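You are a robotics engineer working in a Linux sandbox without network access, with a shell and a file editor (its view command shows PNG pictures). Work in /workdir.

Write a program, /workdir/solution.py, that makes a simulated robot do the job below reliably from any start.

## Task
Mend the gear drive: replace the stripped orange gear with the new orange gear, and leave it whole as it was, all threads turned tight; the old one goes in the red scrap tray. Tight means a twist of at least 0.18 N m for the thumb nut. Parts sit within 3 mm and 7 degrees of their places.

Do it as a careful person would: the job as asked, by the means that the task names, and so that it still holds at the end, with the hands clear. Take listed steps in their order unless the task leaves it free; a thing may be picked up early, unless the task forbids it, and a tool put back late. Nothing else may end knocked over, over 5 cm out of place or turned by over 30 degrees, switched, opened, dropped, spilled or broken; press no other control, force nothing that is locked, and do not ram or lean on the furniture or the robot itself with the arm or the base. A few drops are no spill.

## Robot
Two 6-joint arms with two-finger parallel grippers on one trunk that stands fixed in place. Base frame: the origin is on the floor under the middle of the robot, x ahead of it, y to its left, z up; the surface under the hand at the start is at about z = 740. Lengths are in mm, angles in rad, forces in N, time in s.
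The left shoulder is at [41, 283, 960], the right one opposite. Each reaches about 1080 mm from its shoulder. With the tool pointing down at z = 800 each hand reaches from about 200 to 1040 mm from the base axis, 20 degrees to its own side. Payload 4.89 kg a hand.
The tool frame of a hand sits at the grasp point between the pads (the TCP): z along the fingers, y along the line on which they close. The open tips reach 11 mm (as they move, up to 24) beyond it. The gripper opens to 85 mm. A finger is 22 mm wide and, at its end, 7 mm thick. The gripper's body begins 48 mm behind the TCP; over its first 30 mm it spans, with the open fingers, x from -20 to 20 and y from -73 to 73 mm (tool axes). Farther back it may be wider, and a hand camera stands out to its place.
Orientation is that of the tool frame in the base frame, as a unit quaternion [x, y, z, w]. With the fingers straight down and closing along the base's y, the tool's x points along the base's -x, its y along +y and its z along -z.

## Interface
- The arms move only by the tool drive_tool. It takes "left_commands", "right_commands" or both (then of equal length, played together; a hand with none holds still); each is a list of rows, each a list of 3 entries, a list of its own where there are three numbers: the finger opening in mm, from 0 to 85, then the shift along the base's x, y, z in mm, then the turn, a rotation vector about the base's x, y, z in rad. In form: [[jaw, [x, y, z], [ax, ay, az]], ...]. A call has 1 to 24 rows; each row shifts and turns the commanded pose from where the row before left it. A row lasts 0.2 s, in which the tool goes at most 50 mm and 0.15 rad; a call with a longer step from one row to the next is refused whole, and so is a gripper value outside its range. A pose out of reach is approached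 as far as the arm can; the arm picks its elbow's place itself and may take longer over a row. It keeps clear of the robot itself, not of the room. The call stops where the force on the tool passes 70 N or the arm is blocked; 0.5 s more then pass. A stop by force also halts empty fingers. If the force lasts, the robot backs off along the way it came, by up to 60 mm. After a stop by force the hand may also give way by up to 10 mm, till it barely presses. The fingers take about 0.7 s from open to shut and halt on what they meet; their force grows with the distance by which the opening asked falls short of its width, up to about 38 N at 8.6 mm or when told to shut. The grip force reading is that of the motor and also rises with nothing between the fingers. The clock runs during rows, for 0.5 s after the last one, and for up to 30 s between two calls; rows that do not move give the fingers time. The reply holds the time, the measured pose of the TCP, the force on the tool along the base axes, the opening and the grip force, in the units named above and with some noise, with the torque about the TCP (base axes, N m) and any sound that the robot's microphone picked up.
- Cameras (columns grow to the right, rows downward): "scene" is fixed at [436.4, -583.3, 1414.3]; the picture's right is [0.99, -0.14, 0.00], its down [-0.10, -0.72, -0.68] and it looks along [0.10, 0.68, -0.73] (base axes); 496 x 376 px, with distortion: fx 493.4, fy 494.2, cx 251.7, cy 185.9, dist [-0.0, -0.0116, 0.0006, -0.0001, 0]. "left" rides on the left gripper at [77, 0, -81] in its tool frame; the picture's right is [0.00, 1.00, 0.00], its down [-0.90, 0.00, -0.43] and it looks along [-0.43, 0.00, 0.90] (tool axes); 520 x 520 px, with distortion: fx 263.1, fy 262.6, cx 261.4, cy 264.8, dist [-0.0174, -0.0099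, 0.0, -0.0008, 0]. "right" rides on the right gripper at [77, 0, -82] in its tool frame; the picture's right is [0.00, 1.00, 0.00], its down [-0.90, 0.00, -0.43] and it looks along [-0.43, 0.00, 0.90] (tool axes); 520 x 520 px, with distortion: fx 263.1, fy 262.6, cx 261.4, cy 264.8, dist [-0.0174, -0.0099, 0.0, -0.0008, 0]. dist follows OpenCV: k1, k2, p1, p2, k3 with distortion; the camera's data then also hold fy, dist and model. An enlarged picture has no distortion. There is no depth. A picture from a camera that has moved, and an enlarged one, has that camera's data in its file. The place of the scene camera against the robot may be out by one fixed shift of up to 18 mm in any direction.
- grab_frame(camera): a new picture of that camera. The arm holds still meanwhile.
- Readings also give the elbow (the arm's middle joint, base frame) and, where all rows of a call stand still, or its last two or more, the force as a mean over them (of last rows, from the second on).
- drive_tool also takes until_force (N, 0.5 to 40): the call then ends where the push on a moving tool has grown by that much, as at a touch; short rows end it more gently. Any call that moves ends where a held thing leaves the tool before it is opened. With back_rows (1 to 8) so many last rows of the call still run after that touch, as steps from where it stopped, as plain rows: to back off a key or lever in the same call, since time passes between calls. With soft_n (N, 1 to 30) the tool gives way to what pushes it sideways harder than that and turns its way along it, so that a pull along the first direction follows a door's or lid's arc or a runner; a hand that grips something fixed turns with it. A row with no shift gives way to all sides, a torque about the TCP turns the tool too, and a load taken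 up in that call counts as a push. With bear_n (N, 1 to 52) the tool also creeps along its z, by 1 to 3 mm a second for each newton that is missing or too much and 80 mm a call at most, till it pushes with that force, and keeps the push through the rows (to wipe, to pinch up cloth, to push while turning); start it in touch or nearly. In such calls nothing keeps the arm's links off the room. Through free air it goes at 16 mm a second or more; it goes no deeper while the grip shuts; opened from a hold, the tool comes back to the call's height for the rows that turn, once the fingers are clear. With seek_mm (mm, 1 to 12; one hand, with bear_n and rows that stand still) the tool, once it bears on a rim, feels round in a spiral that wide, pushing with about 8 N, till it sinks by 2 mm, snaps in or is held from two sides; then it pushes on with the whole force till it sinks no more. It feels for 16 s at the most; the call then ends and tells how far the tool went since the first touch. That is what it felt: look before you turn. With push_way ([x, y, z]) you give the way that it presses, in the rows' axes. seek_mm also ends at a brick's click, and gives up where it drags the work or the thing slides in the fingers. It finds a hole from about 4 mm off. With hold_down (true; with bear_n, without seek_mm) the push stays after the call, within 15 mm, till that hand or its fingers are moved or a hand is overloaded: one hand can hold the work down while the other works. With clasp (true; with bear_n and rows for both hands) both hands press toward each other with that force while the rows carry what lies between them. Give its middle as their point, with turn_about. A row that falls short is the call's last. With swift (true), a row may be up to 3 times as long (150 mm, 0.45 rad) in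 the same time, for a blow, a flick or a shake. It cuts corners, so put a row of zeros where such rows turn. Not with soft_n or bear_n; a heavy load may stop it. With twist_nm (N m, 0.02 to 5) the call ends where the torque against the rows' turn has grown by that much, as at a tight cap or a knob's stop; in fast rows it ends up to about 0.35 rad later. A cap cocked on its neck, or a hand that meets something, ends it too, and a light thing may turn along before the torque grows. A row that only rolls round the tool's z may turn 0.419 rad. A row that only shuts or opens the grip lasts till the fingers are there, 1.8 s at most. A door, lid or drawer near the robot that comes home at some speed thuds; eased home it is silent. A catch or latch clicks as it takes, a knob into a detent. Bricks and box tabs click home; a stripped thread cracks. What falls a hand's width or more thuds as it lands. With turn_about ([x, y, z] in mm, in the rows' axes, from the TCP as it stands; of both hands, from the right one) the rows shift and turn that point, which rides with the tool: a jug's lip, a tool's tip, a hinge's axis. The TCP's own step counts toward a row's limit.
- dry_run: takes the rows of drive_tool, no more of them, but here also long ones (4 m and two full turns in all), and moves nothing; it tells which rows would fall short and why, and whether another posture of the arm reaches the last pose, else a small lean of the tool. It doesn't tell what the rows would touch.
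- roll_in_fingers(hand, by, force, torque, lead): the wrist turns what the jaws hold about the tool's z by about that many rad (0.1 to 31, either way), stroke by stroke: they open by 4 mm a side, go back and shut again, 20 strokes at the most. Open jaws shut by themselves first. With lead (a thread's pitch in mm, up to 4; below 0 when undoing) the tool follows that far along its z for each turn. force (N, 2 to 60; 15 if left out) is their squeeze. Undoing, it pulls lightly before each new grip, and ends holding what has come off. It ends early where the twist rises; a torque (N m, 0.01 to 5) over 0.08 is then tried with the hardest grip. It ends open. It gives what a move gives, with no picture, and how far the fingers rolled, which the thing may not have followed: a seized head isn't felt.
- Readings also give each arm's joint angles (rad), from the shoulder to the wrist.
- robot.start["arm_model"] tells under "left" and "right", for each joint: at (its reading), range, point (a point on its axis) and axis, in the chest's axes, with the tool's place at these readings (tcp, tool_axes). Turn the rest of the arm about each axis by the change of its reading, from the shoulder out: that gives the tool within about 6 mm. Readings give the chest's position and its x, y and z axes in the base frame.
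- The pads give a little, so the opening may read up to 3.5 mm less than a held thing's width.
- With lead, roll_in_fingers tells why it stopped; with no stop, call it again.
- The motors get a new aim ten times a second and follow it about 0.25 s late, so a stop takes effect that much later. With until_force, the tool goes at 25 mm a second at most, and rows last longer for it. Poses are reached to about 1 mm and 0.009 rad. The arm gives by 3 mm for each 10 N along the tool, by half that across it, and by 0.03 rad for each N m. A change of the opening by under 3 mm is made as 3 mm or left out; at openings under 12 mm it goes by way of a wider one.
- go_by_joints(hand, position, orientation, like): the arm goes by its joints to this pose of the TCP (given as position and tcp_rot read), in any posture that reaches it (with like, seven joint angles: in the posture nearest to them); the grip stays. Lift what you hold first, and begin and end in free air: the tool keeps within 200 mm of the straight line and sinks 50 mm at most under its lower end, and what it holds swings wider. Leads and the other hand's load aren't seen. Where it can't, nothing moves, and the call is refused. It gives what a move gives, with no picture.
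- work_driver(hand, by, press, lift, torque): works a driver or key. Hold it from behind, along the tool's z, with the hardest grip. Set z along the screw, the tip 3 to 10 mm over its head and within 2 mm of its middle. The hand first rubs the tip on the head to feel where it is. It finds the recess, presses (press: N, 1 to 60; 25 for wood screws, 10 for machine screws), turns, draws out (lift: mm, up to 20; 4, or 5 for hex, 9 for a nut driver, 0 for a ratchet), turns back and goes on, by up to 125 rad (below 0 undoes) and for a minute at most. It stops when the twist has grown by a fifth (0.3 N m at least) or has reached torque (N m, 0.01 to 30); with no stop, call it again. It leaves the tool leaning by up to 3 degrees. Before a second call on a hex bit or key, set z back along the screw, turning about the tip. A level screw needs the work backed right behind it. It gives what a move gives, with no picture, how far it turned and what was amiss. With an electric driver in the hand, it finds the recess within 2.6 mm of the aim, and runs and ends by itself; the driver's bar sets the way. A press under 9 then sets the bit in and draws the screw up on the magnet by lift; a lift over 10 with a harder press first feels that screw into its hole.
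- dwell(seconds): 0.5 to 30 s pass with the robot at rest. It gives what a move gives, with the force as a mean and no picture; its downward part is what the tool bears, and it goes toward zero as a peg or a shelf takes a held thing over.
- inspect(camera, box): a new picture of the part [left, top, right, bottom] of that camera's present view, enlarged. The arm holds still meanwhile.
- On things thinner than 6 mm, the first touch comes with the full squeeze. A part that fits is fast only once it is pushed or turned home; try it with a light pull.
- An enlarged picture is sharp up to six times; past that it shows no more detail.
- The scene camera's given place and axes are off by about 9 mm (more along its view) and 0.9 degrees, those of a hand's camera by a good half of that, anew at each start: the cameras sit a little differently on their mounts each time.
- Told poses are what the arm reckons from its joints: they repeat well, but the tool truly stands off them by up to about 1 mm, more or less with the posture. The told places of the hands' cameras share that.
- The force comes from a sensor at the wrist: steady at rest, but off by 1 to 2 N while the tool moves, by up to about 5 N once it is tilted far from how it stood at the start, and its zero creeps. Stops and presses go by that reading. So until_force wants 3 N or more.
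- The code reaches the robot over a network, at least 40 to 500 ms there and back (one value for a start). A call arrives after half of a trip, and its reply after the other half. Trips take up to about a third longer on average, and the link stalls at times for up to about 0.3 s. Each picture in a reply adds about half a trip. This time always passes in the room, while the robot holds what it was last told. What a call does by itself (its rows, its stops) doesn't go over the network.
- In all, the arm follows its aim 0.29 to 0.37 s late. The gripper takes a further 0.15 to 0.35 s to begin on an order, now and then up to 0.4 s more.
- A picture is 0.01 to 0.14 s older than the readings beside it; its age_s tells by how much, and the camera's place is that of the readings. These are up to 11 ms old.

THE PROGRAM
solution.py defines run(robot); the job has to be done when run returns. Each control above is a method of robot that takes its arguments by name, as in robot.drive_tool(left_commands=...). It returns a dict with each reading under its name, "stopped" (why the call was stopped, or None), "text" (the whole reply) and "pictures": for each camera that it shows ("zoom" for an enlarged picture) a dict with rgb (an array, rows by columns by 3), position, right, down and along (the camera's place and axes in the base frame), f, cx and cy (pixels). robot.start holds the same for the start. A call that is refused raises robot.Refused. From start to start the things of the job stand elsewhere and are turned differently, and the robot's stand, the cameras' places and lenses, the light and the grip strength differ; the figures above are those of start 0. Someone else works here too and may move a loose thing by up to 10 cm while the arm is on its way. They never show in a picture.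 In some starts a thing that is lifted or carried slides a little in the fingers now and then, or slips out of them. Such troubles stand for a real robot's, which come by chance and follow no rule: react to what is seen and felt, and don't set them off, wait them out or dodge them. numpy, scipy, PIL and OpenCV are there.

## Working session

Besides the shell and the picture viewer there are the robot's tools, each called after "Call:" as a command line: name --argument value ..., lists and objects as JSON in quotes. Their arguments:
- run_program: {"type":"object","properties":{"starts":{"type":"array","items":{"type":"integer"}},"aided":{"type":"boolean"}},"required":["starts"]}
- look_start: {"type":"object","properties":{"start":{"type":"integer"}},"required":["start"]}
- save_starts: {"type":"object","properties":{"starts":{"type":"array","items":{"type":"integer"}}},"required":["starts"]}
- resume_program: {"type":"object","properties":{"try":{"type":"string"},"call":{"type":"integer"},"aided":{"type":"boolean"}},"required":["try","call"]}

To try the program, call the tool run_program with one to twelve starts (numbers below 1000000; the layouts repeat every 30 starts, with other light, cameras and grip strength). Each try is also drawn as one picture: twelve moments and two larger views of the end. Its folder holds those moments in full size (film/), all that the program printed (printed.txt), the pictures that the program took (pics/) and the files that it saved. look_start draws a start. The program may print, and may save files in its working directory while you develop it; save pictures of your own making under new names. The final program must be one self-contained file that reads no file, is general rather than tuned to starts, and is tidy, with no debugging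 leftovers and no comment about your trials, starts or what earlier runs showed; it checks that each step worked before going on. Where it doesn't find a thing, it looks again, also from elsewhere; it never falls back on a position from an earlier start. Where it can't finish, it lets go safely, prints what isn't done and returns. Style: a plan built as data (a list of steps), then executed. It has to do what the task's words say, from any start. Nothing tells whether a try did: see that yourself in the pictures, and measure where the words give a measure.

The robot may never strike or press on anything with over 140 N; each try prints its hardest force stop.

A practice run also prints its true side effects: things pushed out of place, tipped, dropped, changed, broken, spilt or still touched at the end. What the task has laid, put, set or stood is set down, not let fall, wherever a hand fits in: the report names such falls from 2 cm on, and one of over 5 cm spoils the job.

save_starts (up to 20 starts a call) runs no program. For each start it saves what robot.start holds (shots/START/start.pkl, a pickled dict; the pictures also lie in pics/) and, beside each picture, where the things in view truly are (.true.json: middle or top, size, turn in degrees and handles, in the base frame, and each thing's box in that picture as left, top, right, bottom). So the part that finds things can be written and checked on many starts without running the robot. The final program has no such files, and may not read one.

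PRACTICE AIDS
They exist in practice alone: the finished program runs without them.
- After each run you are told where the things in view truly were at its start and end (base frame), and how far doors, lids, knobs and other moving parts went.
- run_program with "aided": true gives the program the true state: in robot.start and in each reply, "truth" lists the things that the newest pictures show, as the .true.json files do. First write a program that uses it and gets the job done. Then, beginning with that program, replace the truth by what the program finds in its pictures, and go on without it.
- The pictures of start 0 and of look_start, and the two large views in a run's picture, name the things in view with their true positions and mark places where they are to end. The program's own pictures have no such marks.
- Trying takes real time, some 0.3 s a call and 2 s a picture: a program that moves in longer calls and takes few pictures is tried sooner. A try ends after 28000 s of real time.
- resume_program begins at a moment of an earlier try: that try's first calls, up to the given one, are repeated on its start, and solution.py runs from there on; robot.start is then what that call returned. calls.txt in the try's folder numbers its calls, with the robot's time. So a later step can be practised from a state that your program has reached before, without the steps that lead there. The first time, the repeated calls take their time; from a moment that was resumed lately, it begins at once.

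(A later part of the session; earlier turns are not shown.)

```bash
cd /workdir/dev; cat p1_geom.py p2_vision.py
```

```text
"""Mend the gear drive with the right hand, guided by that hand's camera.

Lengths are in mm and angles in rad. The job is the list PLAN at the end of this file.
"""
from dataclasses import dataclass

import cv2
import numpy as np
from scipy.spatial.transform import Rotation

UP = np.array([0.0, 0.0, 1.0])
DEG = np.pi / 180
TABLE_TOP = 740.0


class Trouble(Exception):
    """A step did not work out."""


# ---------------------------------------------------------------- geometry

def turned(vector):
    return Rotation.from_rotvec(vector).as_matrix()


def unit(v):
    return v / np.linalg.norm(v, axis=-1, keepdims=True)


def nearest(angle, period, wanted):
    """The angle that equals `angle`, give or take whole periods, and lies nearest to `wanted`."""
    return angle + period * np.round((wanted - angle) / period)


class Pose:
    """A place and an orientation."""

    def __init__(self, t=(0, 0, 0), axes=np.eye(3)):
        self.t = np.array(t, float)
        self.axes = np.array(axes, float)

    @classmethod
    def level(cls, x, y, z, yaw=0.0):
        return cls((x, y, z), turned(yaw * UP))

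    def __mul__(self, other):
        return Pose(self.at(other.t), self.axes @ other.axes)

    def inverse(self):
        return Pose(-self.t @ self.axes, self.axes.T)

    def at(self, points):
        return np.asarray(points, float) @ self.axes.T + self.t

    def raised(self, rise):
        return Pose(self.t + rise * UP, self.axes)

    def at_height(self, z):
        return self.raised(z - self.t[2])

    def nudged(self, change):
        """Shifted along and turned about the parent frame's axes."""
        return Pose(self.t + change[:3], turned(change[3:6]) @ self.axes)

    @property
    def yaw(self):
        return np.arctan2(self.axes[1, 0] - self.axes[0, 1], self.axes[0, 0] + self.axes[1, 1])

    @property
    def lean(self):
        """The turn that is left beside the yaw, as a rotation vector."""
        return Rotation.from_matrix(self.axes @ turned(-self.yaw * UP)).as_rotvec()

    @property
    def tilt(self):
        return np.linalg.norm(self.lean)


# An outline is an array of edge points, each with its place, its normal and its tangent.

def outline(points, normals):
    return np.stack([points, normals, np.cross(UP, normals)], axis=1)


def polygon(corners, z=0.0, spacing=1.5):
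    corners = np.array([(x, y, z) for x, y in corners], float)
    points, normals = [], []
    for a, b in zip(corners, np.roll(corners, -1, axis=0)):
        count = max(1, round(np.linalg.norm(b - a) / spacing))
        points += [a + (b - a) * (k + 0.5) / count for k in range(count)]
        normals += [np.cross(unit(b - a), UP)] * count
    return outline(np.array(points), np.array(normals))


def rectangle(half_x, half_y, y=0.0, z=0.0, spacing=1.5):
    corners = [(-half_x, y - half_y), (half_x, y - half_y), (half_x, y + half_y), (-half_x, y + half_y)]
    return polygon(corners, z, spacing)


def circle(radius, y=0.0, z=0.0, count=24):
    angles = np.arange(count) * 2 * np.pi / count
    normals = np.stack([np.cos(angles), np.sin(angles), 0 * angles], axis=1)
    return outline([0, y, z] + radius * normals, normals)


def gear_outline(teeth):
    """The rim of a module 4 gear with a tooth on its x axis."""
    flank = [(2 * teeth - 4.56, 3.0), (2 * teeth - 0.2, 2.42), (2 * teeth + 3.48, 1.12)]
    tooth = np.array([(r, -w, 0) for r, w in flank] + [(r, w, 0) for r, w in flank[::-1]])
    return polygon(np.vstack([tooth @ turned(2 * np.pi * k / teeth * UP).T for k in range(teeth)])[:, :2])


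def post_sides(radius, y, heights, eye):
    """The two lines that bound an upright cylinder as it is seen from `eye`."""
    side = unit(np.cross(UP, np.array([0, y, 0]) - eye))
    return np.array([[[0, y, z] + sign * radius * side, sign * side, UP] for z in heights for sign in (-1, 1)])


def face_edges(shape, z, way, walled):
    """The edges of a solid's face that looks up (1) or down (-1), with or without a wall that can be seen.

    Each point comes with its place, the normals of the two faces that meet there, and its tangent.
    """
    places, normals, tangents = shape.transpose(1, 0, 2)
    return np.stack([places + z * UP, 0 * places + way * UP, walled * normals, tangents], axis=1)


def corner_edges(corners, height):
    """The upright edges of a prism under a polygon, in the same form."""
    walls = np.cross(unit(np.roll(corners, -1, axis=0) - corners), UP)
    return np.array([[corner - depth * UP, before, after, UP] for depth in np.linspace(1, height - 1, 6)
                     for corner, before, after in zip(corners, np.roll(walls, 1, axis=0), walls)])


def facing(edges, eyes):
    """Which edges of a solid lie on a face that is turned toward an eye, or toward each of several."""
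    first, second = (unit(eyes) @ edges[:, k].T for k in (1, 2))
    return (first > 0.15) | (second > 0.1)


def outline_seen(edges, eye):
    places, _, _, tangents = edges[facing(edges, eye)].transpose(1, 0, 2)
    return np.stack([places, unit(np.cross(tangents, places - eye)), tangents], axis=1)


def lattice(xs, ys, zs):
    return np.stack(np.meshgrid(xs, ys, zs), axis=-1).reshape(-1, 3)


# ---------------------------------------------------------------- vision

FIXED = 1e-5


class View:
    """An enlarged picture, which is free of distortion, and the pose of its camera."""

    def __init__(self, picture, mount_error):
        self.told = Pose(picture["position"], np.array([picture[k] for k in ("right", "down", "along")]).T)
        self.camera = self.told * mount_error
        self.focal = picture["f"]
        self.centre = np.array([picture["cx"], picture["cy"]])
        self.rgb = np.asarray(picture["rgb"], np.float32)
        self.smooth = cv2.GaussianBlur(self.rgb, (0, 0), 0.8)

    def pixel_size(self, point):
        return max((point - self.camera.t) @ self.camera.axes[:, 2], 30.0) / self.focal

    def sample(self, points, image):
        """The image's values at a 2-D array of points in space, and which of those are in view."""
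        seen = (points - self.camera.t) @ self.camera.axes
        uv = (self.focal * seen[..., :2] / np.maximum(seen[..., 2:], 1.0) + self.centre).astype(np.float32)
        inside = ((uv > 2) & (uv < np.array(image.shape[1::-1]) - 3)).all(axis=-1)
        return cv2.remap(image, uv[..., 0], uv[..., 1], cv2.INTER_LINEAR, borderMode=cv2.BORDER_REPLICATE), inside

    def plan_view(self, plane, cells_x, cells_y, cell):
        """The picture redrawn on a plane, for so many cells to either side of its origin."""
        x, y = np.meshgrid(np.arange(-cells_x, cells_x + 1), np.arange(-cells_y, cells_y + 1))
        image = cv2.GaussianBlur(self.rgb, (0, 0), max(0.8, 0.8 * cell / self.pixel_size(plane.t)))
        return self.sample(plane.at(cell * np.stack([x, y, 0 * x], axis=-1)), image)


def edge_field(image, inside):
    """Thinned edges as the cosine and sine of twice their direction; faint ones count nearly in full."""
    gx, gy = (cv2.Sobel(image, cv2.CV_32F, *order) / 8 for order in ((1, 0), (0, 1)))
    angle = np.arctan2((2 * gx * gy).sum(axis=2), (gx * gx - gy * gy).sum(axis=2)) / 2
    size = np.sqrt((gx * gx + gy * gy).sum(axis=2))
    x, y = np.meshgrid(*(np.arange(n, dtype=np.float32) for n in size.shape[::-1]))
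    ridge = inside.copy()
    for sign in (-1, 1):
        ridge &= size >= cv2.remap(size, x + sign * np.cos(angle), y + sign * np.sin(angle), cv2.INTER_LINEAR)
    grain = 2.5 * np.percentile(size[inside], 25) + 0.1 if inside.any() else 1.0
    weight = ridge * size ** 4 / (size ** 4 + np.float32(grain) ** 4)
    return np.stack([weight * np.cos(2 * angle), weight * np.sin(2 * angle)], axis=-1)


def match(views, shape, plane, reach, yaws, cell, avoid=()):
    """Where a flat outline agrees best with the edges within `reach` of the plane's origin: (score, pose).

    The places in `avoid` are left out.
    """
    size = int(np.linalg.norm(shape[:, 0], axis=1).max() / cell) + 2
    cells_x, cells_y = (np.broadcast_to(reach, 2) / cell).astype(int)
    field, cover = 0, 0
    for view in views:
        image, inside = view.plan_view(plane, cells_x + size, cells_y + size, cell)
        field, cover = field + edge_field(image, inside), cover + inside
    field = cv2.GaussianBlur((field / np.maximum(cover, 1)[..., None]).astype(np.float32), (0, 0), 1.2) * 3.0
    best = (-np.inf, plane)
    for yaw in yaws:
        points, normals, _ = (shape @ turned(yaw * UP).T).transpose(1, 0, 2)
        columns, rows = np.round(points[:, :2] / cell).astype(int).T + size
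        doubled = 2 * np.arctan2(normals[:, 1], normals[:, 0])
        stencil = np.zeros((2 * size + 1, 2 * size + 1, 2), np.float32)
        np.add.at(stencil, (rows, columns), np.stack([np.cos(doubled), np.sin(doubled)], axis=1) / len(shape))
        score = cv2.matchTemplate(field, stencil, cv2.TM_CCORR)
        for place in avoid:
            centre = plane.inverse().at(place)[:2] / cell + (cells_x, cells_y)
            cv2.circle(score, tuple(int(c) for c in centre), int(15 / cell), 0.0, -1)
        row, column = np.unravel_index(score.argmax(), score.shape)
        if score[row, column] > best[0]:
            best = (score[row, column], plane * Pose.level((column - cells_x) * cell, (row - cells_y) * cell, 0, yaw))
    return best


def find_edges(view, shape, pose, reach):
    """Look for an edge along each normal of the posed outline.

    Gives the points, how far along its normal each one's edge lies (NaN for none), the normal of the
    plane through that edge and the camera, and the distance to that plane.
    """
    points, normals, tangents = (shape @ pose.axes.T).transpose(1, 0, 2)
    points = points + pose.t
    pace = 0.7 * view.pixel_size(points.mean(axis=0))
    steps = np.arange(-int(reach / pace) - 3, int(reach / pace) + 4) * pace
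    lines = points[:, None] + steps[:, None] * normals[:, None]
    samples = [view.sample(lines + along * tangents[:, None], view.smooth) for along in (-0.3, -0.1, 0.1, 0.3)]
    colour = np.mean([values for values, _ in samples], axis=0)
    slope = np.linalg.norm(colour[:, 2:] - colour[:, :-2], axis=2)
    before, here, after = slope[:, :-2], slope[:, 1:-1], slope[:, 2:]
    merit = ((here >= before) & (here > after) & (here > 1.5)) * np.sqrt(here) * np.exp(-(steps[2:-2] / reach) ** 2)
    pick = (np.arange(len(points)), merit.argmax(axis=1))
    bend = np.minimum(before[pick] - 2 * here[pick] + after[pick], -1e-6)
    offsets = steps[2:-2][pick[1]] + pace * (before[pick] - after[pick]) / (2 * bend)
    offsets[(merit[pick] == 0) | ~samples[0][1].all(axis=1)] = np.nan
    planes = unit(np.cross(tangents, points + offsets[:, None] * normals - view.camera.t))
    return points, offsets, planes, offsets * (planes * normals).sum(axis=1)


def fit(views, shape, pose, freedom, reaches=(1.2, 0.8, 0.5, 0.4), mount=None):
    """Fit an outline's pose to the edges in the views.

    `shape` is an outline, or makes one for a given place of the eye. `freedom` tells how far the six
    numbers of the pose may be off. With `mount`, the camera's mounting error is fitted too. Gives the pose,
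    the share of the points in view that lie on an edge, and the mounting error.
    """
    stiffness = 1 / np.r_[freedom, [FIXED] * 6 if mount is None else [5, 5, 5, 0.02, 0.02, 0.02]] ** 2
    change = np.zeros(12)
    for reach in reaches:
        now = pose.nudged(change)
        rows, gaps = [], []
        for view in views:
            if mount is not None:
                view.camera = view.told * mount.nudged(change[6:])
            edges = shape(now.inverse().at(view.camera.t)) if callable(shape) else shape
            edges = edges[view.sample(now.at(edges[:, :1]), view.smooth)[1][:, 0]]
            if len(edges):
                points, _, planes, gap = find_edges(view, edges, now, reach)
                rows.append(np.hstack([planes, np.cross(points - now.t, planes), -planes @ view.told.axes,
                                       -np.cross(points - view.camera.t, planes) @ view.told.axes]))
                gaps.append(gap)
        if not rows:
            return pose, 0.0, mount
        rows, gaps = np.vstack(rows), np.concatenate(gaps)
        found = ~np.isnan(gaps)
        rows, gaps, step = rows[found], gaps[found], np.zeros(12)
        for shrink in 0.8 ** np.arange(8):
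            weights = (1 + ((gaps - rows @ step) / max(0.3 * reach * shrink, 0.08)) ** 2) ** -1.5 / 0.3 ** 2
            step = np.linalg.solve(rows.T @ (rows * weights[:, None]) + np.diag(stiffness),
                                   rows.T @ (weights * gaps) - stiffness * change)
        change += step
    support = (np.abs(gaps - rows @ step) < 0.15).sum() / len(found)
    return pose.nudged(change), support, None if mount is None else mount.nudged(change[6:])


def is_dark(image):
    """Where an image is dark and grey like the board and the nuts."""
    value = image.max(axis=-1)
    return (value < 170) & (np.ptp(image, axis=-1) < 0.35 * value + 5)


def is_warm(image):
    """Where an image has the colour of the wood or of the orange gears."""
    red, green, blue = np.moveaxis(image, -1, 0)
    return (green < 1.05 * red) & (green - blue > 0.15 * red) & (red > 60)


def is_orange(image):
    """Where an image may show an orange gear; in the brightest light that looks just like the wood."""
    red, green, _ = np.moveaxis(image, -1, 0)
    return is_warm(image) & ((green < 0.68 * red) | (red > 0.94 * red.max()))


class Clues:
    """The edges and the colours of some views, at a scale of `cell` mm, for trying many poses of a part."""

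    def __init__(self, views, kind, place, cell, avoid):
        self.kind, self.avoid, self.layers = kind, avoid, []
        self.edges = kind.edges[::max(1, round(len(kind.edges) * cell / 240))].astype(np.float32)
        for view in views:
            scale = min(1.0, view.pixel_size(place) / cell)
            image = cv2.GaussianBlur(cv2.resize(view.rgb, None, fx=scale, fy=scale, interpolation=cv2.INTER_AREA), (0, 0), 0.7)
            field = edge_field(image, np.ones(image.shape[:2], bool)).astype(np.float32)
            alike = kind.colour(image).astype(np.float32)
            self.layers.append((view.camera, np.float32(view.focal * scale), ((view.centre + 0.5) * scale - 0.5).astype(np.float32),
                                cv2.GaussianBlur(field, (0, 0), 1.2) * 3.0, cv2.GaussianBlur(alike, (0, 0), 1.0)))

    def scores(self, places, axes):
        """How well the part agrees with the views in each of many poses."""
        return np.concatenate([self.score_batch(places[k:k + 500], axes[k:k + 500]) for k in range(0, len(places), 500)])

    def score_batch(self, places, axes):
        agreement = length = likeness = weights = 0
        for camera, focal, centre, field, alike in self.layers:
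            turn = (camera.axes.T @ axes).astype(np.float32).transpose(1, 0, 2)
            shift = ((places - camera.t) @ camera.axes).astype(np.float32).T[..., None]

            def project(points, image):
                x, y, z = turn @ points.T.astype(np.float32) + shift
                u, v = x / z, y / z
                return u, v, cv2.remap(image, focal * u + centre[0], focal * v + centre[1], cv2.INTER_LINEAR)

            u, v, found = project(self.edges[:, 0], field)
            x, y, z = turn @ self.edges[:, 3].T
            du, dv = x - u * z, y - v * z
            size = np.sqrt(du * du + dv * dv) + 1e-6
            eyes = -(turn * shift).sum(axis=0)
            shown = facing(self.edges, eyes)
            agreement += (shown * (found[..., 0] * (dv * dv - du * du) - 2 * found[..., 1] * du * dv) / size).sum(axis=1)
            length += (shown * size).sum(axis=1)
            weight = 0.05 + np.abs(unit(eyes)[:, 2])
            likeness += weight * project(self.kind.core, alike)[2].mean(axis=1)
            weights += weight
        lowest = (axes[:, 2] @ self.edges[:, 0].T).min(axis=1) + places[:, 2]
        possible = lowest > TABLE_TOP - 3
        for place in self.avoid:
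            possible &= np.linalg.norm(places + axes @ self.kind.middle - place, axis=1) > 10
        return possible * likeness / weights * agreement / np.sqrt((length + 1) * len(self.layers) * len(self.edges) / 2)


def hunt(views, kind, places, axes, avoid, chance):
    """The pose of a part, at any tilt, that agrees best with the views: (score, pose).

    The best of the many poses given are improved by random steps, on an ever finer scale. Its middle
    keeps away from the places in `avoid`.
    """
    middle = places.mean(axis=0)
    half_x, half_y = kind.rim[:, 0, :2].max(axis=0)
    for cell, count, rounds in ((1.8, 600, 4), (1.1, 200, 6), (0.7, 50, 8), (0.45, 12, 10)):
        clues = Clues(views, kind, middle, cell, avoid)
        scores = clues.scores(places, axes)
        best = np.argsort(-scores)[:count]
        places, axes, scores, count = places[best], axes[best], scores[best], len(best)
        for _ in range(rounds):
            steps = chance.standard_t(2, (count, 30, 6)) * (chance.random((count, 30, 6)) < 0.6)
            steps *= cell * np.array([0.6, 0.6 * half_y / half_x, 1.5, 1.5 / half_y, 1.2 / half_x, 0.6 / half_y])
            steps[:, :3, 5] += np.pi
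            new_places = places[:, None] + steps[..., :3] @ axes.transpose(0, 2, 1)
            new_axes = axes[:, None] @ turned(steps[..., 3:].reshape(-1, 3)).reshape(count, -1, 3, 3)
            new_scores = clues.scores(new_places.reshape(-1, 3), new_axes.reshape(-1, 3, 3)).reshape(count, -1)
            better = np.flatnonzero(new_scores.max(axis=1) > scores)
            pick = better, new_scores[better].argmax(axis=1)
            places[better], axes[better], scores[better] = new_places[pick], new_axes[pick], new_scores[pick]
    return scores.max(), Pose(places[scores.argmax()], axes[scores.argmax()])
```

```bash
cd /workdir/dev; cat p2b_map.py p3_hand.py p4_parts.py
```

```text
class ColourMap:
    """What a picture from above shows on a level plane, sorted by colour."""

    def __init__(self, view, z, cell):
        eye = view.camera.t
        height = eye[2] - z
        self.z, self.cell = z, cell
        plane = Pose.level(eye[0] + 0.1 * height, eye[1], z)
        counts = (np.array([0.56, 1.15]) * height / cell).astype(int)
        self.corner = plane.t[:2] - counts * cell
        image, self.inside = view.plan_view(plane, *counts, cell)
        grey = self.inside & (np.ptp(image, axis=2) < 0.25 * image.max(axis=2))
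        if grey.any():
            image = image * image[grey].mean() / image[grey].mean(axis=0)
        self.hue, self.saturation, self.value = cv2.cvtColor(image.astype(np.float32), cv2.COLOR_RGB2HSV).transpose(2, 0, 1)

    def cells(self, points):
        return np.round((np.asarray(points)[..., :2] - self.corner) / self.cell).astype(np.int32)

    def places(self, mask):
        return np.argwhere(mask)[:, ::-1] * self.cell + self.corner

    def read(self, layer, points):
        columns, rows = np.moveaxis(self.cells(points), -1, 0)
        return layer[rows.clip(0, layer.shape[0] - 1), columns.clip(0, layer.shape[1] - 1)]

    def covered_by(self, points, margin=0.0):
        """The cells within `margin` of the points' convex hull."""
        mask = np.zeros(self.inside.shape, np.uint8)
        cv2.fillConvexPoly(mask, cv2.convexHull(self.cells(points)), 1)
        return self.room(mask == 0) <= margin

    def room(self, free):
        """How far each cell lies from the nearest one that is not free."""
        return cv2.distanceTransform(free.astype(np.uint8), cv2.DIST_L2, 5) * self.cell

    def coloured(self, hue, spread):
        near = np.abs((self.hue - hue + 180) % 360 - 180) < spread
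        return self.inside & near & (self.saturation > 0.35) & (self.value > 45)

    def patches(self, mask, thinnest):
        """The connected patches of a mask, largest first, without what is thinner than so many mm."""
        brush = np.ones((int(thinnest / self.cell) | 1,) * 2, np.uint8)
        count, labels, stats, _ = cv2.connectedComponentsWithStats(
            cv2.morphologyEx(mask.astype(np.uint8), cv2.MORPH_OPEN, brush))
        return [labels == k for k in sorted(range(1, count), key=lambda k: -stats[k, cv2.CC_STAT_AREA])[:6]]

    def board(self):
        """The cells of the black board, and those of them that something stands on."""
        grey = self.inside & (self.saturation < 0.3)
        levels = self.value[grey].clip(0, 255).astype(np.uint8)
        if len(levels) < 1000:
            raise Trouble("the board is not in view")
        split = cv2.threshold(levels, 0, 255, cv2.THRESH_OTSU)[0]
        dark = np.median(levels[levels <= split])
        even = cv2.morphologyEx(self.value, cv2.MORPH_GRADIENT, np.ones((3, 3))) < 0.22 * self.value
        patches = self.patches(grey & even & (self.value < (dark + 2 * split) / 3), 14)
        if not patches or patches[0].sum() * self.cell ** 2 < 40000:
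            raise Trouble("the board is not in view")
        board = self.covered_by(self.places(patches[0]))
        return board, board & (((self.saturation > 0.3) & (self.value > 45)) | (self.value > split))

    def tray(self, area):
        """The pose of the red tray's rim, within or next to an area, or None. Its x runs along the longer side."""
        for patch in self.patches(self.coloured(0, 14) & self.covered_by(area, 70), 3):
            middle, sides, angle = cv2.minAreaRect(self.places(patch).astype(np.float32))
            if 92 < min(sides) < 125 and 103 < max(sides) < 135 and patch.sum() * self.cell ** 2 > 0.55 * np.prod(sides):
                return Pose.level(*middle, self.z, angle * DEG + (sides[1] > sides[0]) * np.pi / 2)
        return None


class Ground:
    """The heights of the table, the board and the things that are known to stand there, on the cells of a map.

    Beyond the x of `far`, and the board's far edge, it slopes up as the leaflet does that may stand there.
    """

    def __init__(self, grid, board, floor, far):
        self.grid, self.widened = grid, {}
        self.far = max(far, grid.places(board)[:, 0].max() + 15)
        self.heights = np.where(board, floor, TABLE_TOP).astype(np.float32)

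    def add(self, cells, top):
        self.heights[cells] = np.maximum(self.heights[cells], top)

    def add_block(self, points):
        self.add(self.grid.covered_by(points), points[:, 2].max())

    def __call__(self, points, margin=0):
        if margin not in self.widened:
            brush = cv2.getStructuringElement(cv2.MORPH_ELLIPSE, (2 * round(margin / self.grid.cell) + 1,) * 2)
            self.widened[margin] = cv2.dilate(self.heights, brush)
        slope = TABLE_TOP + np.minimum(2.7 * (points[..., 0] + margin - self.far), 270)
        return np.maximum(self.grid.read(self.widened[margin], points), slope)


# ---------------------------------------------------------------- the hand

OPEN = 85.0
STILL = [0.0, 0.0, 0.0]
STROKE = 288 * DEG      # eight flats of a nut, well within the wrist's range
MOST_LEAN, MOST_CAMERA_DIP = 58 * DEG, 28 * DEG     # of the hand near the board: any way, and toward its camera


def tip_reach(opening):
    """How far the finger tips reach beyond the TCP."""
    return np.sqrt(57.5 ** 2 - (opening / 2 - 5.5) ** 2) - 33.0


FINGER_POINTS = 240


def hand_points(width, margin):
    """Points all over the hand, first those that its fingers sweep as they close by `margin` on a thing."""
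    tip, outer = -tip_reach(width), width / 2 + margin
    fingers = [lattice(np.linspace(-11, 11, 6), np.linspace(width / 2 + 1, outer + thickness, 5), [tip + height])
               for height, thickness in ((0, 7), (10, 8), (20, 10), (35, 20))]
    body = lattice(np.linspace(-20, 20, 7), np.linspace(-outer - 32, outer + 32, 21), [46])
    camera = lattice(np.linspace(-102, -52, 7), np.linspace(-25, 25, 7), [64])
    wrist = [circle(45, z=z, count=12)[:, 0] for z in (90, 150, 220, 300)]
    return np.vstack([*fingers, *(finger * [1, -1, 1] for finger in fingers), body, camera, *wrist])


class Hand:
    """The right hand and its camera. Its pose is level when the fingers point down and close along y."""

    def __init__(self, robot):
        self.robot = robot
        self.jaw = OPEN
        self.read(robot.start)
        self.mount_error = Pose()
        self.wide = View(robot.start["pictures"]["right"], self.mount_error)
        self.mount = self.pose.inverse() * self.wide.told

    def read(self, reply):
        joints = reply["right_joint angles"]
        self.pose = Pose(reply["right_position"], Rotation.from_quat(reply["right_tcp_rot"]).as_matrix() * [-1, 1, -1])
        self.heading = joints[0]    # the yaw at which the wrist stands in the middle of its range
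        self.yaw = nearest(self.pose.yaw, 2 * np.pi, joints[0] - joints[-1])
        self.gap = reply["right_finger_gap"]

    def play(self, rows, **options):
        """Run the rows. Gives why they were stopped, or None."""
        for first in range(0, len(rows), 24):
            reply = self.robot.drive_tool(right_commands=rows[first:first + 24], **options)
            self.read(reply)
            if reply["stopped"]:
                return reply["stopped"]
        return None

    def drive(self, rows):
        stopped = self.play(rows)
        if stopped:
            raise Trouble(f"the arm was stopped ({stopped})")

    def rows_along(self, *poses, pace=40.0):
        """Rows that lead from here through the poses, never turning the wrist past its end."""
        rows, start, start_yaw = [], self.pose, self.yaw
        for end in poses:
            end_yaw = nearest(end.yaw, 2 * np.pi, self.heading)
            shift, swing, tip = end.t - start.t, end_yaw - start_yaw, end.lean - start.lean
            count = int(max(np.linalg.norm(shift) / pace, (abs(swing) + np.linalg.norm(tip)) / 0.135)) + 1
            axes = [turned(start.lean + tip * s) @ turned((start_yaw + swing * s) * UP) for s in np.linspace(0, 1, count + 1)]
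            rows += [[self.jaw, (shift / count).tolist(), Rotation.from_matrix(b @ a.T).as_rotvec().tolist()]
                     for a, b in zip(axes, axes[1:])]
            start, start_yaw = end, end_yaw
        return rows

    def rest(self, count):
        return [[self.jaw, STILL, STILL]] * count

    def move(self, *poses, pace=40.0, rest=0):
        self.drive(self.rows_along(*poses, pace=pace) + self.rest(rest))

    def settle(self, pose, span=0.0):
        """Come to a pose more exactly than one move does; `span` is the half length of what is held.

        The arm does not follow very small steps, so each correction goes with a short hop.
        """
        for _ in range(6):
            ends = [[-span, 0, 0], [span, 0, 0]]
            error = np.linalg.norm((self.pose.at(ends) - pose.at(ends))[:, :2], axis=1).max()
            if error < 0.4 + span / 400 and abs(self.pose.t[2] - pose.t[2]) < 1.0:
                return
            self.move(pose.raised(4), pose, rest=2)
        if error > 2.5:
            raise Trouble("the arm does not reach its place")

    def feel(self, way, pace, force=5.0, direction=UP):
        """Go straight up or down until something is touched. Tells whether it was."""
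        count = int(abs(way) / pace) + 1
        return bool(self.play([[self.jaw, (direction * way / count).tolist(), STILL]] * count, until_force=force))

    def roll_rows(self, angle, rise=0.0, pace=0.41):
        count = int(abs(angle) / pace) + 1
        return [[self.jaw, [0, 0, rise / count], [0, 0, angle / count]]] * count

    def grip_row(self, opening):
        self.jaw = float(opening)
        return self.rest(1)

    def grip(self, opening):
        self.drive(self.grip_row(opening))

    def steady_twist(self):
        """The torque about the vertical, as a mean of some readings at rest."""
        return np.mean([self.robot.dwell(seconds=0.5)["right_moment"][2] for _ in range(2)])

    def reaches(self, pose, above):
        """Whether the arm can go to a height above the pose and come down to it, with its wrist well off the board."""
        outward, _, upward = pose.axes[:, 2] @ turned(self.heading * UP)
        if 242 * upward + 100 * outward / np.hypot(outward, upward) < 105:
            return False
        swing = (nearest(pose.yaw, 2 * np.pi, self.heading) - self.yaw) * UP
        tip = Rotation.from_matrix(pose.axes @ (turned(swing) @ self.pose.axes).T).as_rotvec()
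        rows = [[self.jaw, STILL, swing.tolist()],
                [self.jaw, (pose.at_height(above).t - self.pose.t).tolist(), tip.tolist()],
                [self.jaw, [0, 0, pose.t[2] - above], STILL]]
        return "fall short" not in self.robot.dry_run(right_commands=rows)["text"]

    def picture(self, box):
        reply = self.robot.inspect(camera="right", box=[int(side) for side in box])
        return View(reply["pictures"]["zoom"], self.mount_error)

    def whole_view(self):
        return self.picture([0, 0, *self.wide.rgb.shape[1::-1]])

    def zoom(self, point, half):
        """An enlarged picture of what lies within `half` mm of a point."""
        size = min(self.wide.rgb.shape[:2])
        seen = (self.pose * self.mount * self.mount_error).inverse().at(point)
        depth = max(seen[2], 30.0)
        half = np.clip(self.wide.focal * half * np.linalg.norm(seen) / depth ** 2, size / 12, size / 2)
        middle = np.clip(self.wide.centre + self.wide.focal * seen[:2] / depth, half, size - half)
        return self.picture([*(middle - half), *(middle + half)])

    def pose_in(self, view):
        """Where the hand stood when it took a picture."""
        return view.told * self.mount.inverse()


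# ---------------------------------------------------------------- the drive and its parts

# The drive's frame has its origin on the board under the drive's middle; y runs from the blue gear to the green.
BLUE_PEG, ORANGE_PEG, GREEN_PEG = -46.45, 4.3, 47.1
STUDS = (-92.0, 92.0)
GEAR_TOP, POST_TOP, STRIP_TOP, PEG_TOP, STUD_TOP = 39.0, 42.0, 47.0, 48.0, 59.0
TIGHT_NUT_TOP, LOOSE_NUT_TOP = 62.0, 67.8
PITCH = 1.0
TRAY_FLOOR, TRAY_RIM, TRAY_HALF = 4.0, 24.0, np.array([55.0, 50.0])

PEG_TIPS = np.vstack([circle(1.5, y, PEG_TOP, 16) for y in (BLUE_PEG, ORANGE_PEG, GREEN_PEG)])
POSTS = np.vstack([rectangle(13, 11, y, POST_TOP) for y in STUDS])


def stud_outline(y, eye):
    return np.vstack([circle(2.05, y, STUD_TOP, 16), post_sides(3.0, y, np.arange(STRIP_TOP + 2, STUD_TOP - 2), eye)])


def drive_blocks():
    """What stays on the board while the drive is apart, as the tops of blocks in the drive's frame."""
    boxes = [(52, 65, 0, 6), (25, 118, 0, 6), (42, 108, 0, 9), *((13, 11, y, POST_TOP) for y in STUDS)]
    discs = [(29.5, BLUE_PEG, GEAR_TOP), (21.5, GREEN_PEG, GEAR_TOP), (9, ORANGE_PEG, 30),
             *((3, y, PEG_TOP) for y in (BLUE_PEG, ORANGE_PEG, GREEN_PEG)), *((3, y, STUD_TOP) for y in STUDS)]
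    motor = lattice([-21, 46], [36, 58], [28])
    return [rectangle(*box)[:, 0] for box in boxes] + [circle(*disc)[:, 0] for disc in discs] + [motor]


class Kind:
    """What a sort of part looks like and how it is gripped. Its frame sits in the middle of its top face."""

    def __init__(self, rim, holes, thickness, colour, period, width, closing, least_score, least_support, least_hunt,
                 cell, collar=(0.0, 0.0), corners=None):
        self.rim, self.thickness, self.colour = rim, thickness, colour
        self.period = period                # the turn after which it looks the same
        self.width = width                  # between the fingers
        self.closing = closing              # a direction in which they close well, as an angle from its x axis
        self.least_score, self.least_support = least_score, least_support       # for match and fit
        self.least_hunt = least_hunt        # for the score of a hunt times the support of the fit after it
        self.cell = cell                    # of the plan view in which it is matched
        radius, height = collar             # of a ring under it, which gives it a right way up
        self.rim_height = thickness - height
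        self.middle = -self.rim_height / 2 * UP
        self.ups = [UP] if height else [UP, -UP]
        self.radius = np.linalg.norm(rim[:, 0], axis=1).max()
        self.outline = np.vstack([rim, holes])
        self.underside = np.vstack([holes, circle(radius, count=36)]) if height else holes
        self.edges = np.vstack([face_edges(rim, 0, 1, True), face_edges(holes, 0, 1, False),
                                face_edges(rim, -self.rim_height, -1, True), face_edges(self.underside, -thickness, -1, False)])
        self.points = self.edges[:, 0]
        if corners is not None:
            self.edges = np.vstack([self.edges, corner_edges(corners, self.rim_height)])
        self.span = np.abs(holes[:, 0, 1]).max() - holes[:, 0, 0].max()     # from its middle to its outer holes
        self.core = rim[::len(rim) // 16, 0] * ([0.6, 0.9, 0] if self.span > 1 else 0.45) + self.middle

    def yaws(self, cell, spread=np.inf):
        """The turns to try in a match, up to `spread` to either side."""
        spread = min(spread, self.period / 2)
        return np.linspace(-spread, spread, int(spread * self.radius / cell) + 2)

    def holds(self):
        """Places and directions for closing the fingers on it, and whether that is by its faces."""
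        angles = np.arange(self.closing % self.period, np.pi - 1e-6, self.period)
        for y in np.linspace(-self.span, self.span, 9 if self.span > 1 else 1):
            for across in [np.array([np.cos(angle), np.sin(angle), 0]) for angle in angles] + [UP]:
                yield self.middle + [0, y, 0], across, across is UP

    def flipped(self, pose):
        return pose * Pose(2 * self.middle, turned([0, np.pi, 0]))

    def face_up(self, pose):
        """Of a pose and an equal one with the other face on top, the more upright."""
        return self.flipped(pose) if pose.axes[2, 2] < 0 and len(self.ups) == 2 else pose


NEW_GEAR = Kind(gear_outline(12), circle(3.5), 9.0, is_orange, period=30 * DEG, width=53.5, closing=15 * DEG,
                least_score=0.45, least_support=0.65, least_hunt=0.04, cell=0.4)
OLD_GEAR = Kind(gear_outline(12), circle(3.5), 9.0, is_orange, period=30 * DEG, width=55.0, closing=0.0,
                least_score=0.28, least_support=0.55, least_hunt=0.04, cell=0.4)
DECAGON = circle(14, count=10)[:, 0]
NUT = Kind(polygon(DECAGON[:, :2]), circle(3.33, count=36), 15.0, is_dark, period=36 * DEG, width=26.5,
           closing=94.5 * DEG, least_score=0.42, least_support=0.6, least_hunt=0.25, cell=0.35,
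           collar=(7.0, 4.0), corners=DECAGON)
STRIP = Kind(rectangle(10, 106, spacing=3), np.vstack([circle(3.75, y) for y in (*STUDS, BLUE_PEG, ORANGE_PEG, GREEN_PEG)]),
             5.0, is_warm, period=360 * DEG, width=20.0, closing=0.0, least_score=0.55, least_support=0.6,
             least_hunt=0.25, cell=0.6)


@dataclass
class Part:
    name: str
    kind: Kind
    along: float            # its place along the drive
    home_top: float         # its top when it is fitted, above the board
    rest_top: float         # its top when it is merely put on its peg or stud
    pose: Pose = None       # where it was last seen lying, or where it was lost
    aside: np.ndarray = None    # where it should wait on the board, if that matters


def looks_right(views, kind, pose):
    """Whether what lies level there is that kind of part, the right way up.

    It must have the colour. Only the stripped gear has brown stubs beside its teeth, and a nut shows no collar.
    """
    alike, steps = [False], [0.0]
    for view in views:
        colours, inside = view.sample(pose.at(kind.core[None]), view.smooth)
        alike += kind.colour(colours)[inside].tolist()
        colours, inside = view.sample(pose.at(circle(17.2, count=216)[None, :, 0]), view.smooth)
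        if inside.all():
            shade = np.log(colours[0].sum(axis=1) + 1)
            sharp = 1.5 * (np.roll(shade, 1) - np.roll(shade, -1)) - 0.5 * (np.roll(shade, 3) - np.roll(shade, -3))
            steps.append(np.sort(np.abs(sharp))[-9])
    trace("looks", np.mean(alike), max(steps))
    if kind in (NEW_GEAR, OLD_GEAR) and (max(steps) > 0.18) != (kind is OLD_GEAR):
        return False
    if kind is NUT:
        rim = fit(views, kind.rim, pose, [2, 2, 3, 0.03, 0.03, 0.1])[0]
        collar = fit(views, kind.underside, rim.raised(kind.thickness - kind.rim_height), [0.3, 0.3, 0.3, FIXED, FIXED, FIXED])[1]
        trace("collar", collar)
        if collar > 0.68:
            return False
    return np.mean(alike) > 0.4


def locate(views, kind, guess, reach, rises=(0.0,), spread=np.inf):
    """The pose of a part that lies much as in a guess, or None. `rises` are the heights to try, counted from it."""
    yaws = kind.yaws(kind.cell, spread)
    if kind is STRIP:
        yaws = np.r_[yaws, yaws + np.pi]
    score, pose = max((match(views, kind.outline, guess * Pose((0, 0, rise)), reach, yaws, kind.cell) for rise in rises),
                      key=lambda found: found[0])
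    pose, support, _ = fit(views, kind.outline, pose, [3, 3, 3, 0.06, 0.06, 0.1], (2.0, 1.2, 0.8, 0.5, 0.4))
    trace("locate", kind, score, support, pose)
    return pose if score > kind.least_score and support > kind.least_support else None


def tumbles(kind, near, ground, chance, count=240000):
    """Random places and orientations in which a part that fell near a pose may have come to rest on the ground."""
    roll = np.where(chance.random(count) < 0.2, np.pi / 2, chance.normal(0, 28 * DEG, count)) + np.pi * (np.arange(count) % 2)
    yaw, pitch, spin = chance.uniform(-np.pi, np.pi, count), np.zeros(count), chance.uniform(-np.pi, np.pi, count)
    if kind is STRIP:
        yaw, pitch, spin = near.yaw + 0.2 * chance.standard_t(2, count), chance.normal(0, 7 * DEG, count), pitch
    axes = Rotation.from_euler("ZXY", np.stack([yaw, pitch, roll], axis=1)).as_matrix() @ turned(spin[:, None] * UP)
    places = np.c_[near.t[:2] + chance.normal(0, 42, (count, 2)).clip(-110, 110), np.zeros(count)]
    corners = kind.points[::len(kind.points) // 40].T
    for batch in np.array_split(np.arange(count), count // 5000):
        points = (axes[batch] @ corners).transpose(0, 2, 1) + places[batch, None]
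        resting = (ground(points) - points[..., 2]).max(axis=1)
        lowest = (ground(points).min(axis=1) - points[..., 2].min(axis=1))
        places[batch, 2] = resting + (lowest - resting) * chance.uniform(-1.5, 1, len(batch)).clip(0, 1)
    return places, axes


def way_out(points, ground, margin):
    """The shortest level shift that brings points from under all that is higher, and a margin away from it."""
    for shift in (distance * way for distance in range(0, 100, 3) for way in circle(1, count=16)[:, 1]):
        if (ground(points + shift, margin) < points[:, 2]).all():
            return shift
    return np.zeros(3)


def righting(kind, held):
    """The lean of the hand that turns a held part as nearly upright as it can, and the tilt that is left."""
    def toward(up):
        axis, angle = unit(np.cross(up, UP) + 1e-9), np.arccos(np.clip(up[2], -1, 1))
        lean = min(angle, MOST_LEAN, MOST_CAMERA_DIP / max(-axis[1], 1e-3))
        return axis * lean, angle - lean
    return min((toward(held.axes @ up) for up in kind.ups), key=lambda way: way[1])


def grasps(kind, pose, ground):
    """Poses of the hand for gripping a part, best first, each with the width there and the opening to come with.

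    `ground(points, margin)` gives the height of the other things under points or within a margin of them.
    """
    body = pose.at(kind.points)
    wanted = min(kind.thickness + 1.8, 12.5)
    overlaps = np.arange(wanted, 1.9, -0.4)
    choices = []
    for place, across, by_faces in kind.holds():
        across = pose.axes @ across
        for follow in (0.0, 0.5, 1.0) if abs(across[2]) > 0.1 else (0.0,):
            line = unit(across * [1, 1, follow] + 1e-9)
            askew = np.arccos(min(line @ across, 1.0))
            if askew > 50 * DEG or abs(line[2]) > 0.7:
                continue
            for y, lean in ((sign * line, lean * DEG) for sign in (1, -1) for lean in (0, 8, 15, 22, 40, -15, -28)):
                z = unit(UP - y[2] * y)
                frame = Pose(pose.at(place), np.array([np.cross(y, z), y, z]).T @ turned([0, lean, 0]))
                between = frame.inverse().at(body)
                between = between[np.abs(between[:, 0]) < 11]
                left, right = between[:, 1].min(), between[:, 1].max()
                top = min(np.percentile(between[np.abs(between[:, 1] - side) < 0.8, 2], 75) for side in (left, right))
                flush = frame * Pose((0, (left + right) / 2, top + tip_reach(right - left)))
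                cost = (frame.tilt / 8 + askew / 15 + righting(kind, frame.inverse() * pose)[1] / 3) / DEG
                cost += abs(place[1]) / 12 + 3 * by_faces + abs(frame.yaw - 0.1) ** 2 / 4
                for margin in (7.0, 3.0) if abs(frame.yaw) < 2.2 else ():
                    points = flush.at(hand_points(right - left, margin)) - overlaps[:, None, None] * frame.axes[:, 2]
                    clear = (points[..., 2] - ground(points, 0)).min(axis=1) > 0.7
                    if clear.any():
                        deepest = clear.argmax()
                        crowded = sum((points[deepest, :, 2] < ground(points[deepest], room)).any() for room in (2, 4, 8))
                        choices.append((cost + 0.5 * deepest * 0.4 + 0.8 * crowded + (margin < 7),
                                        flush * Pose((0, 0, -overlaps[deepest])), right - left, right - left + 2 * margin))
    return [choice[1:] for choice in sorted(choices, key=lambda choice: choice[0])]
```

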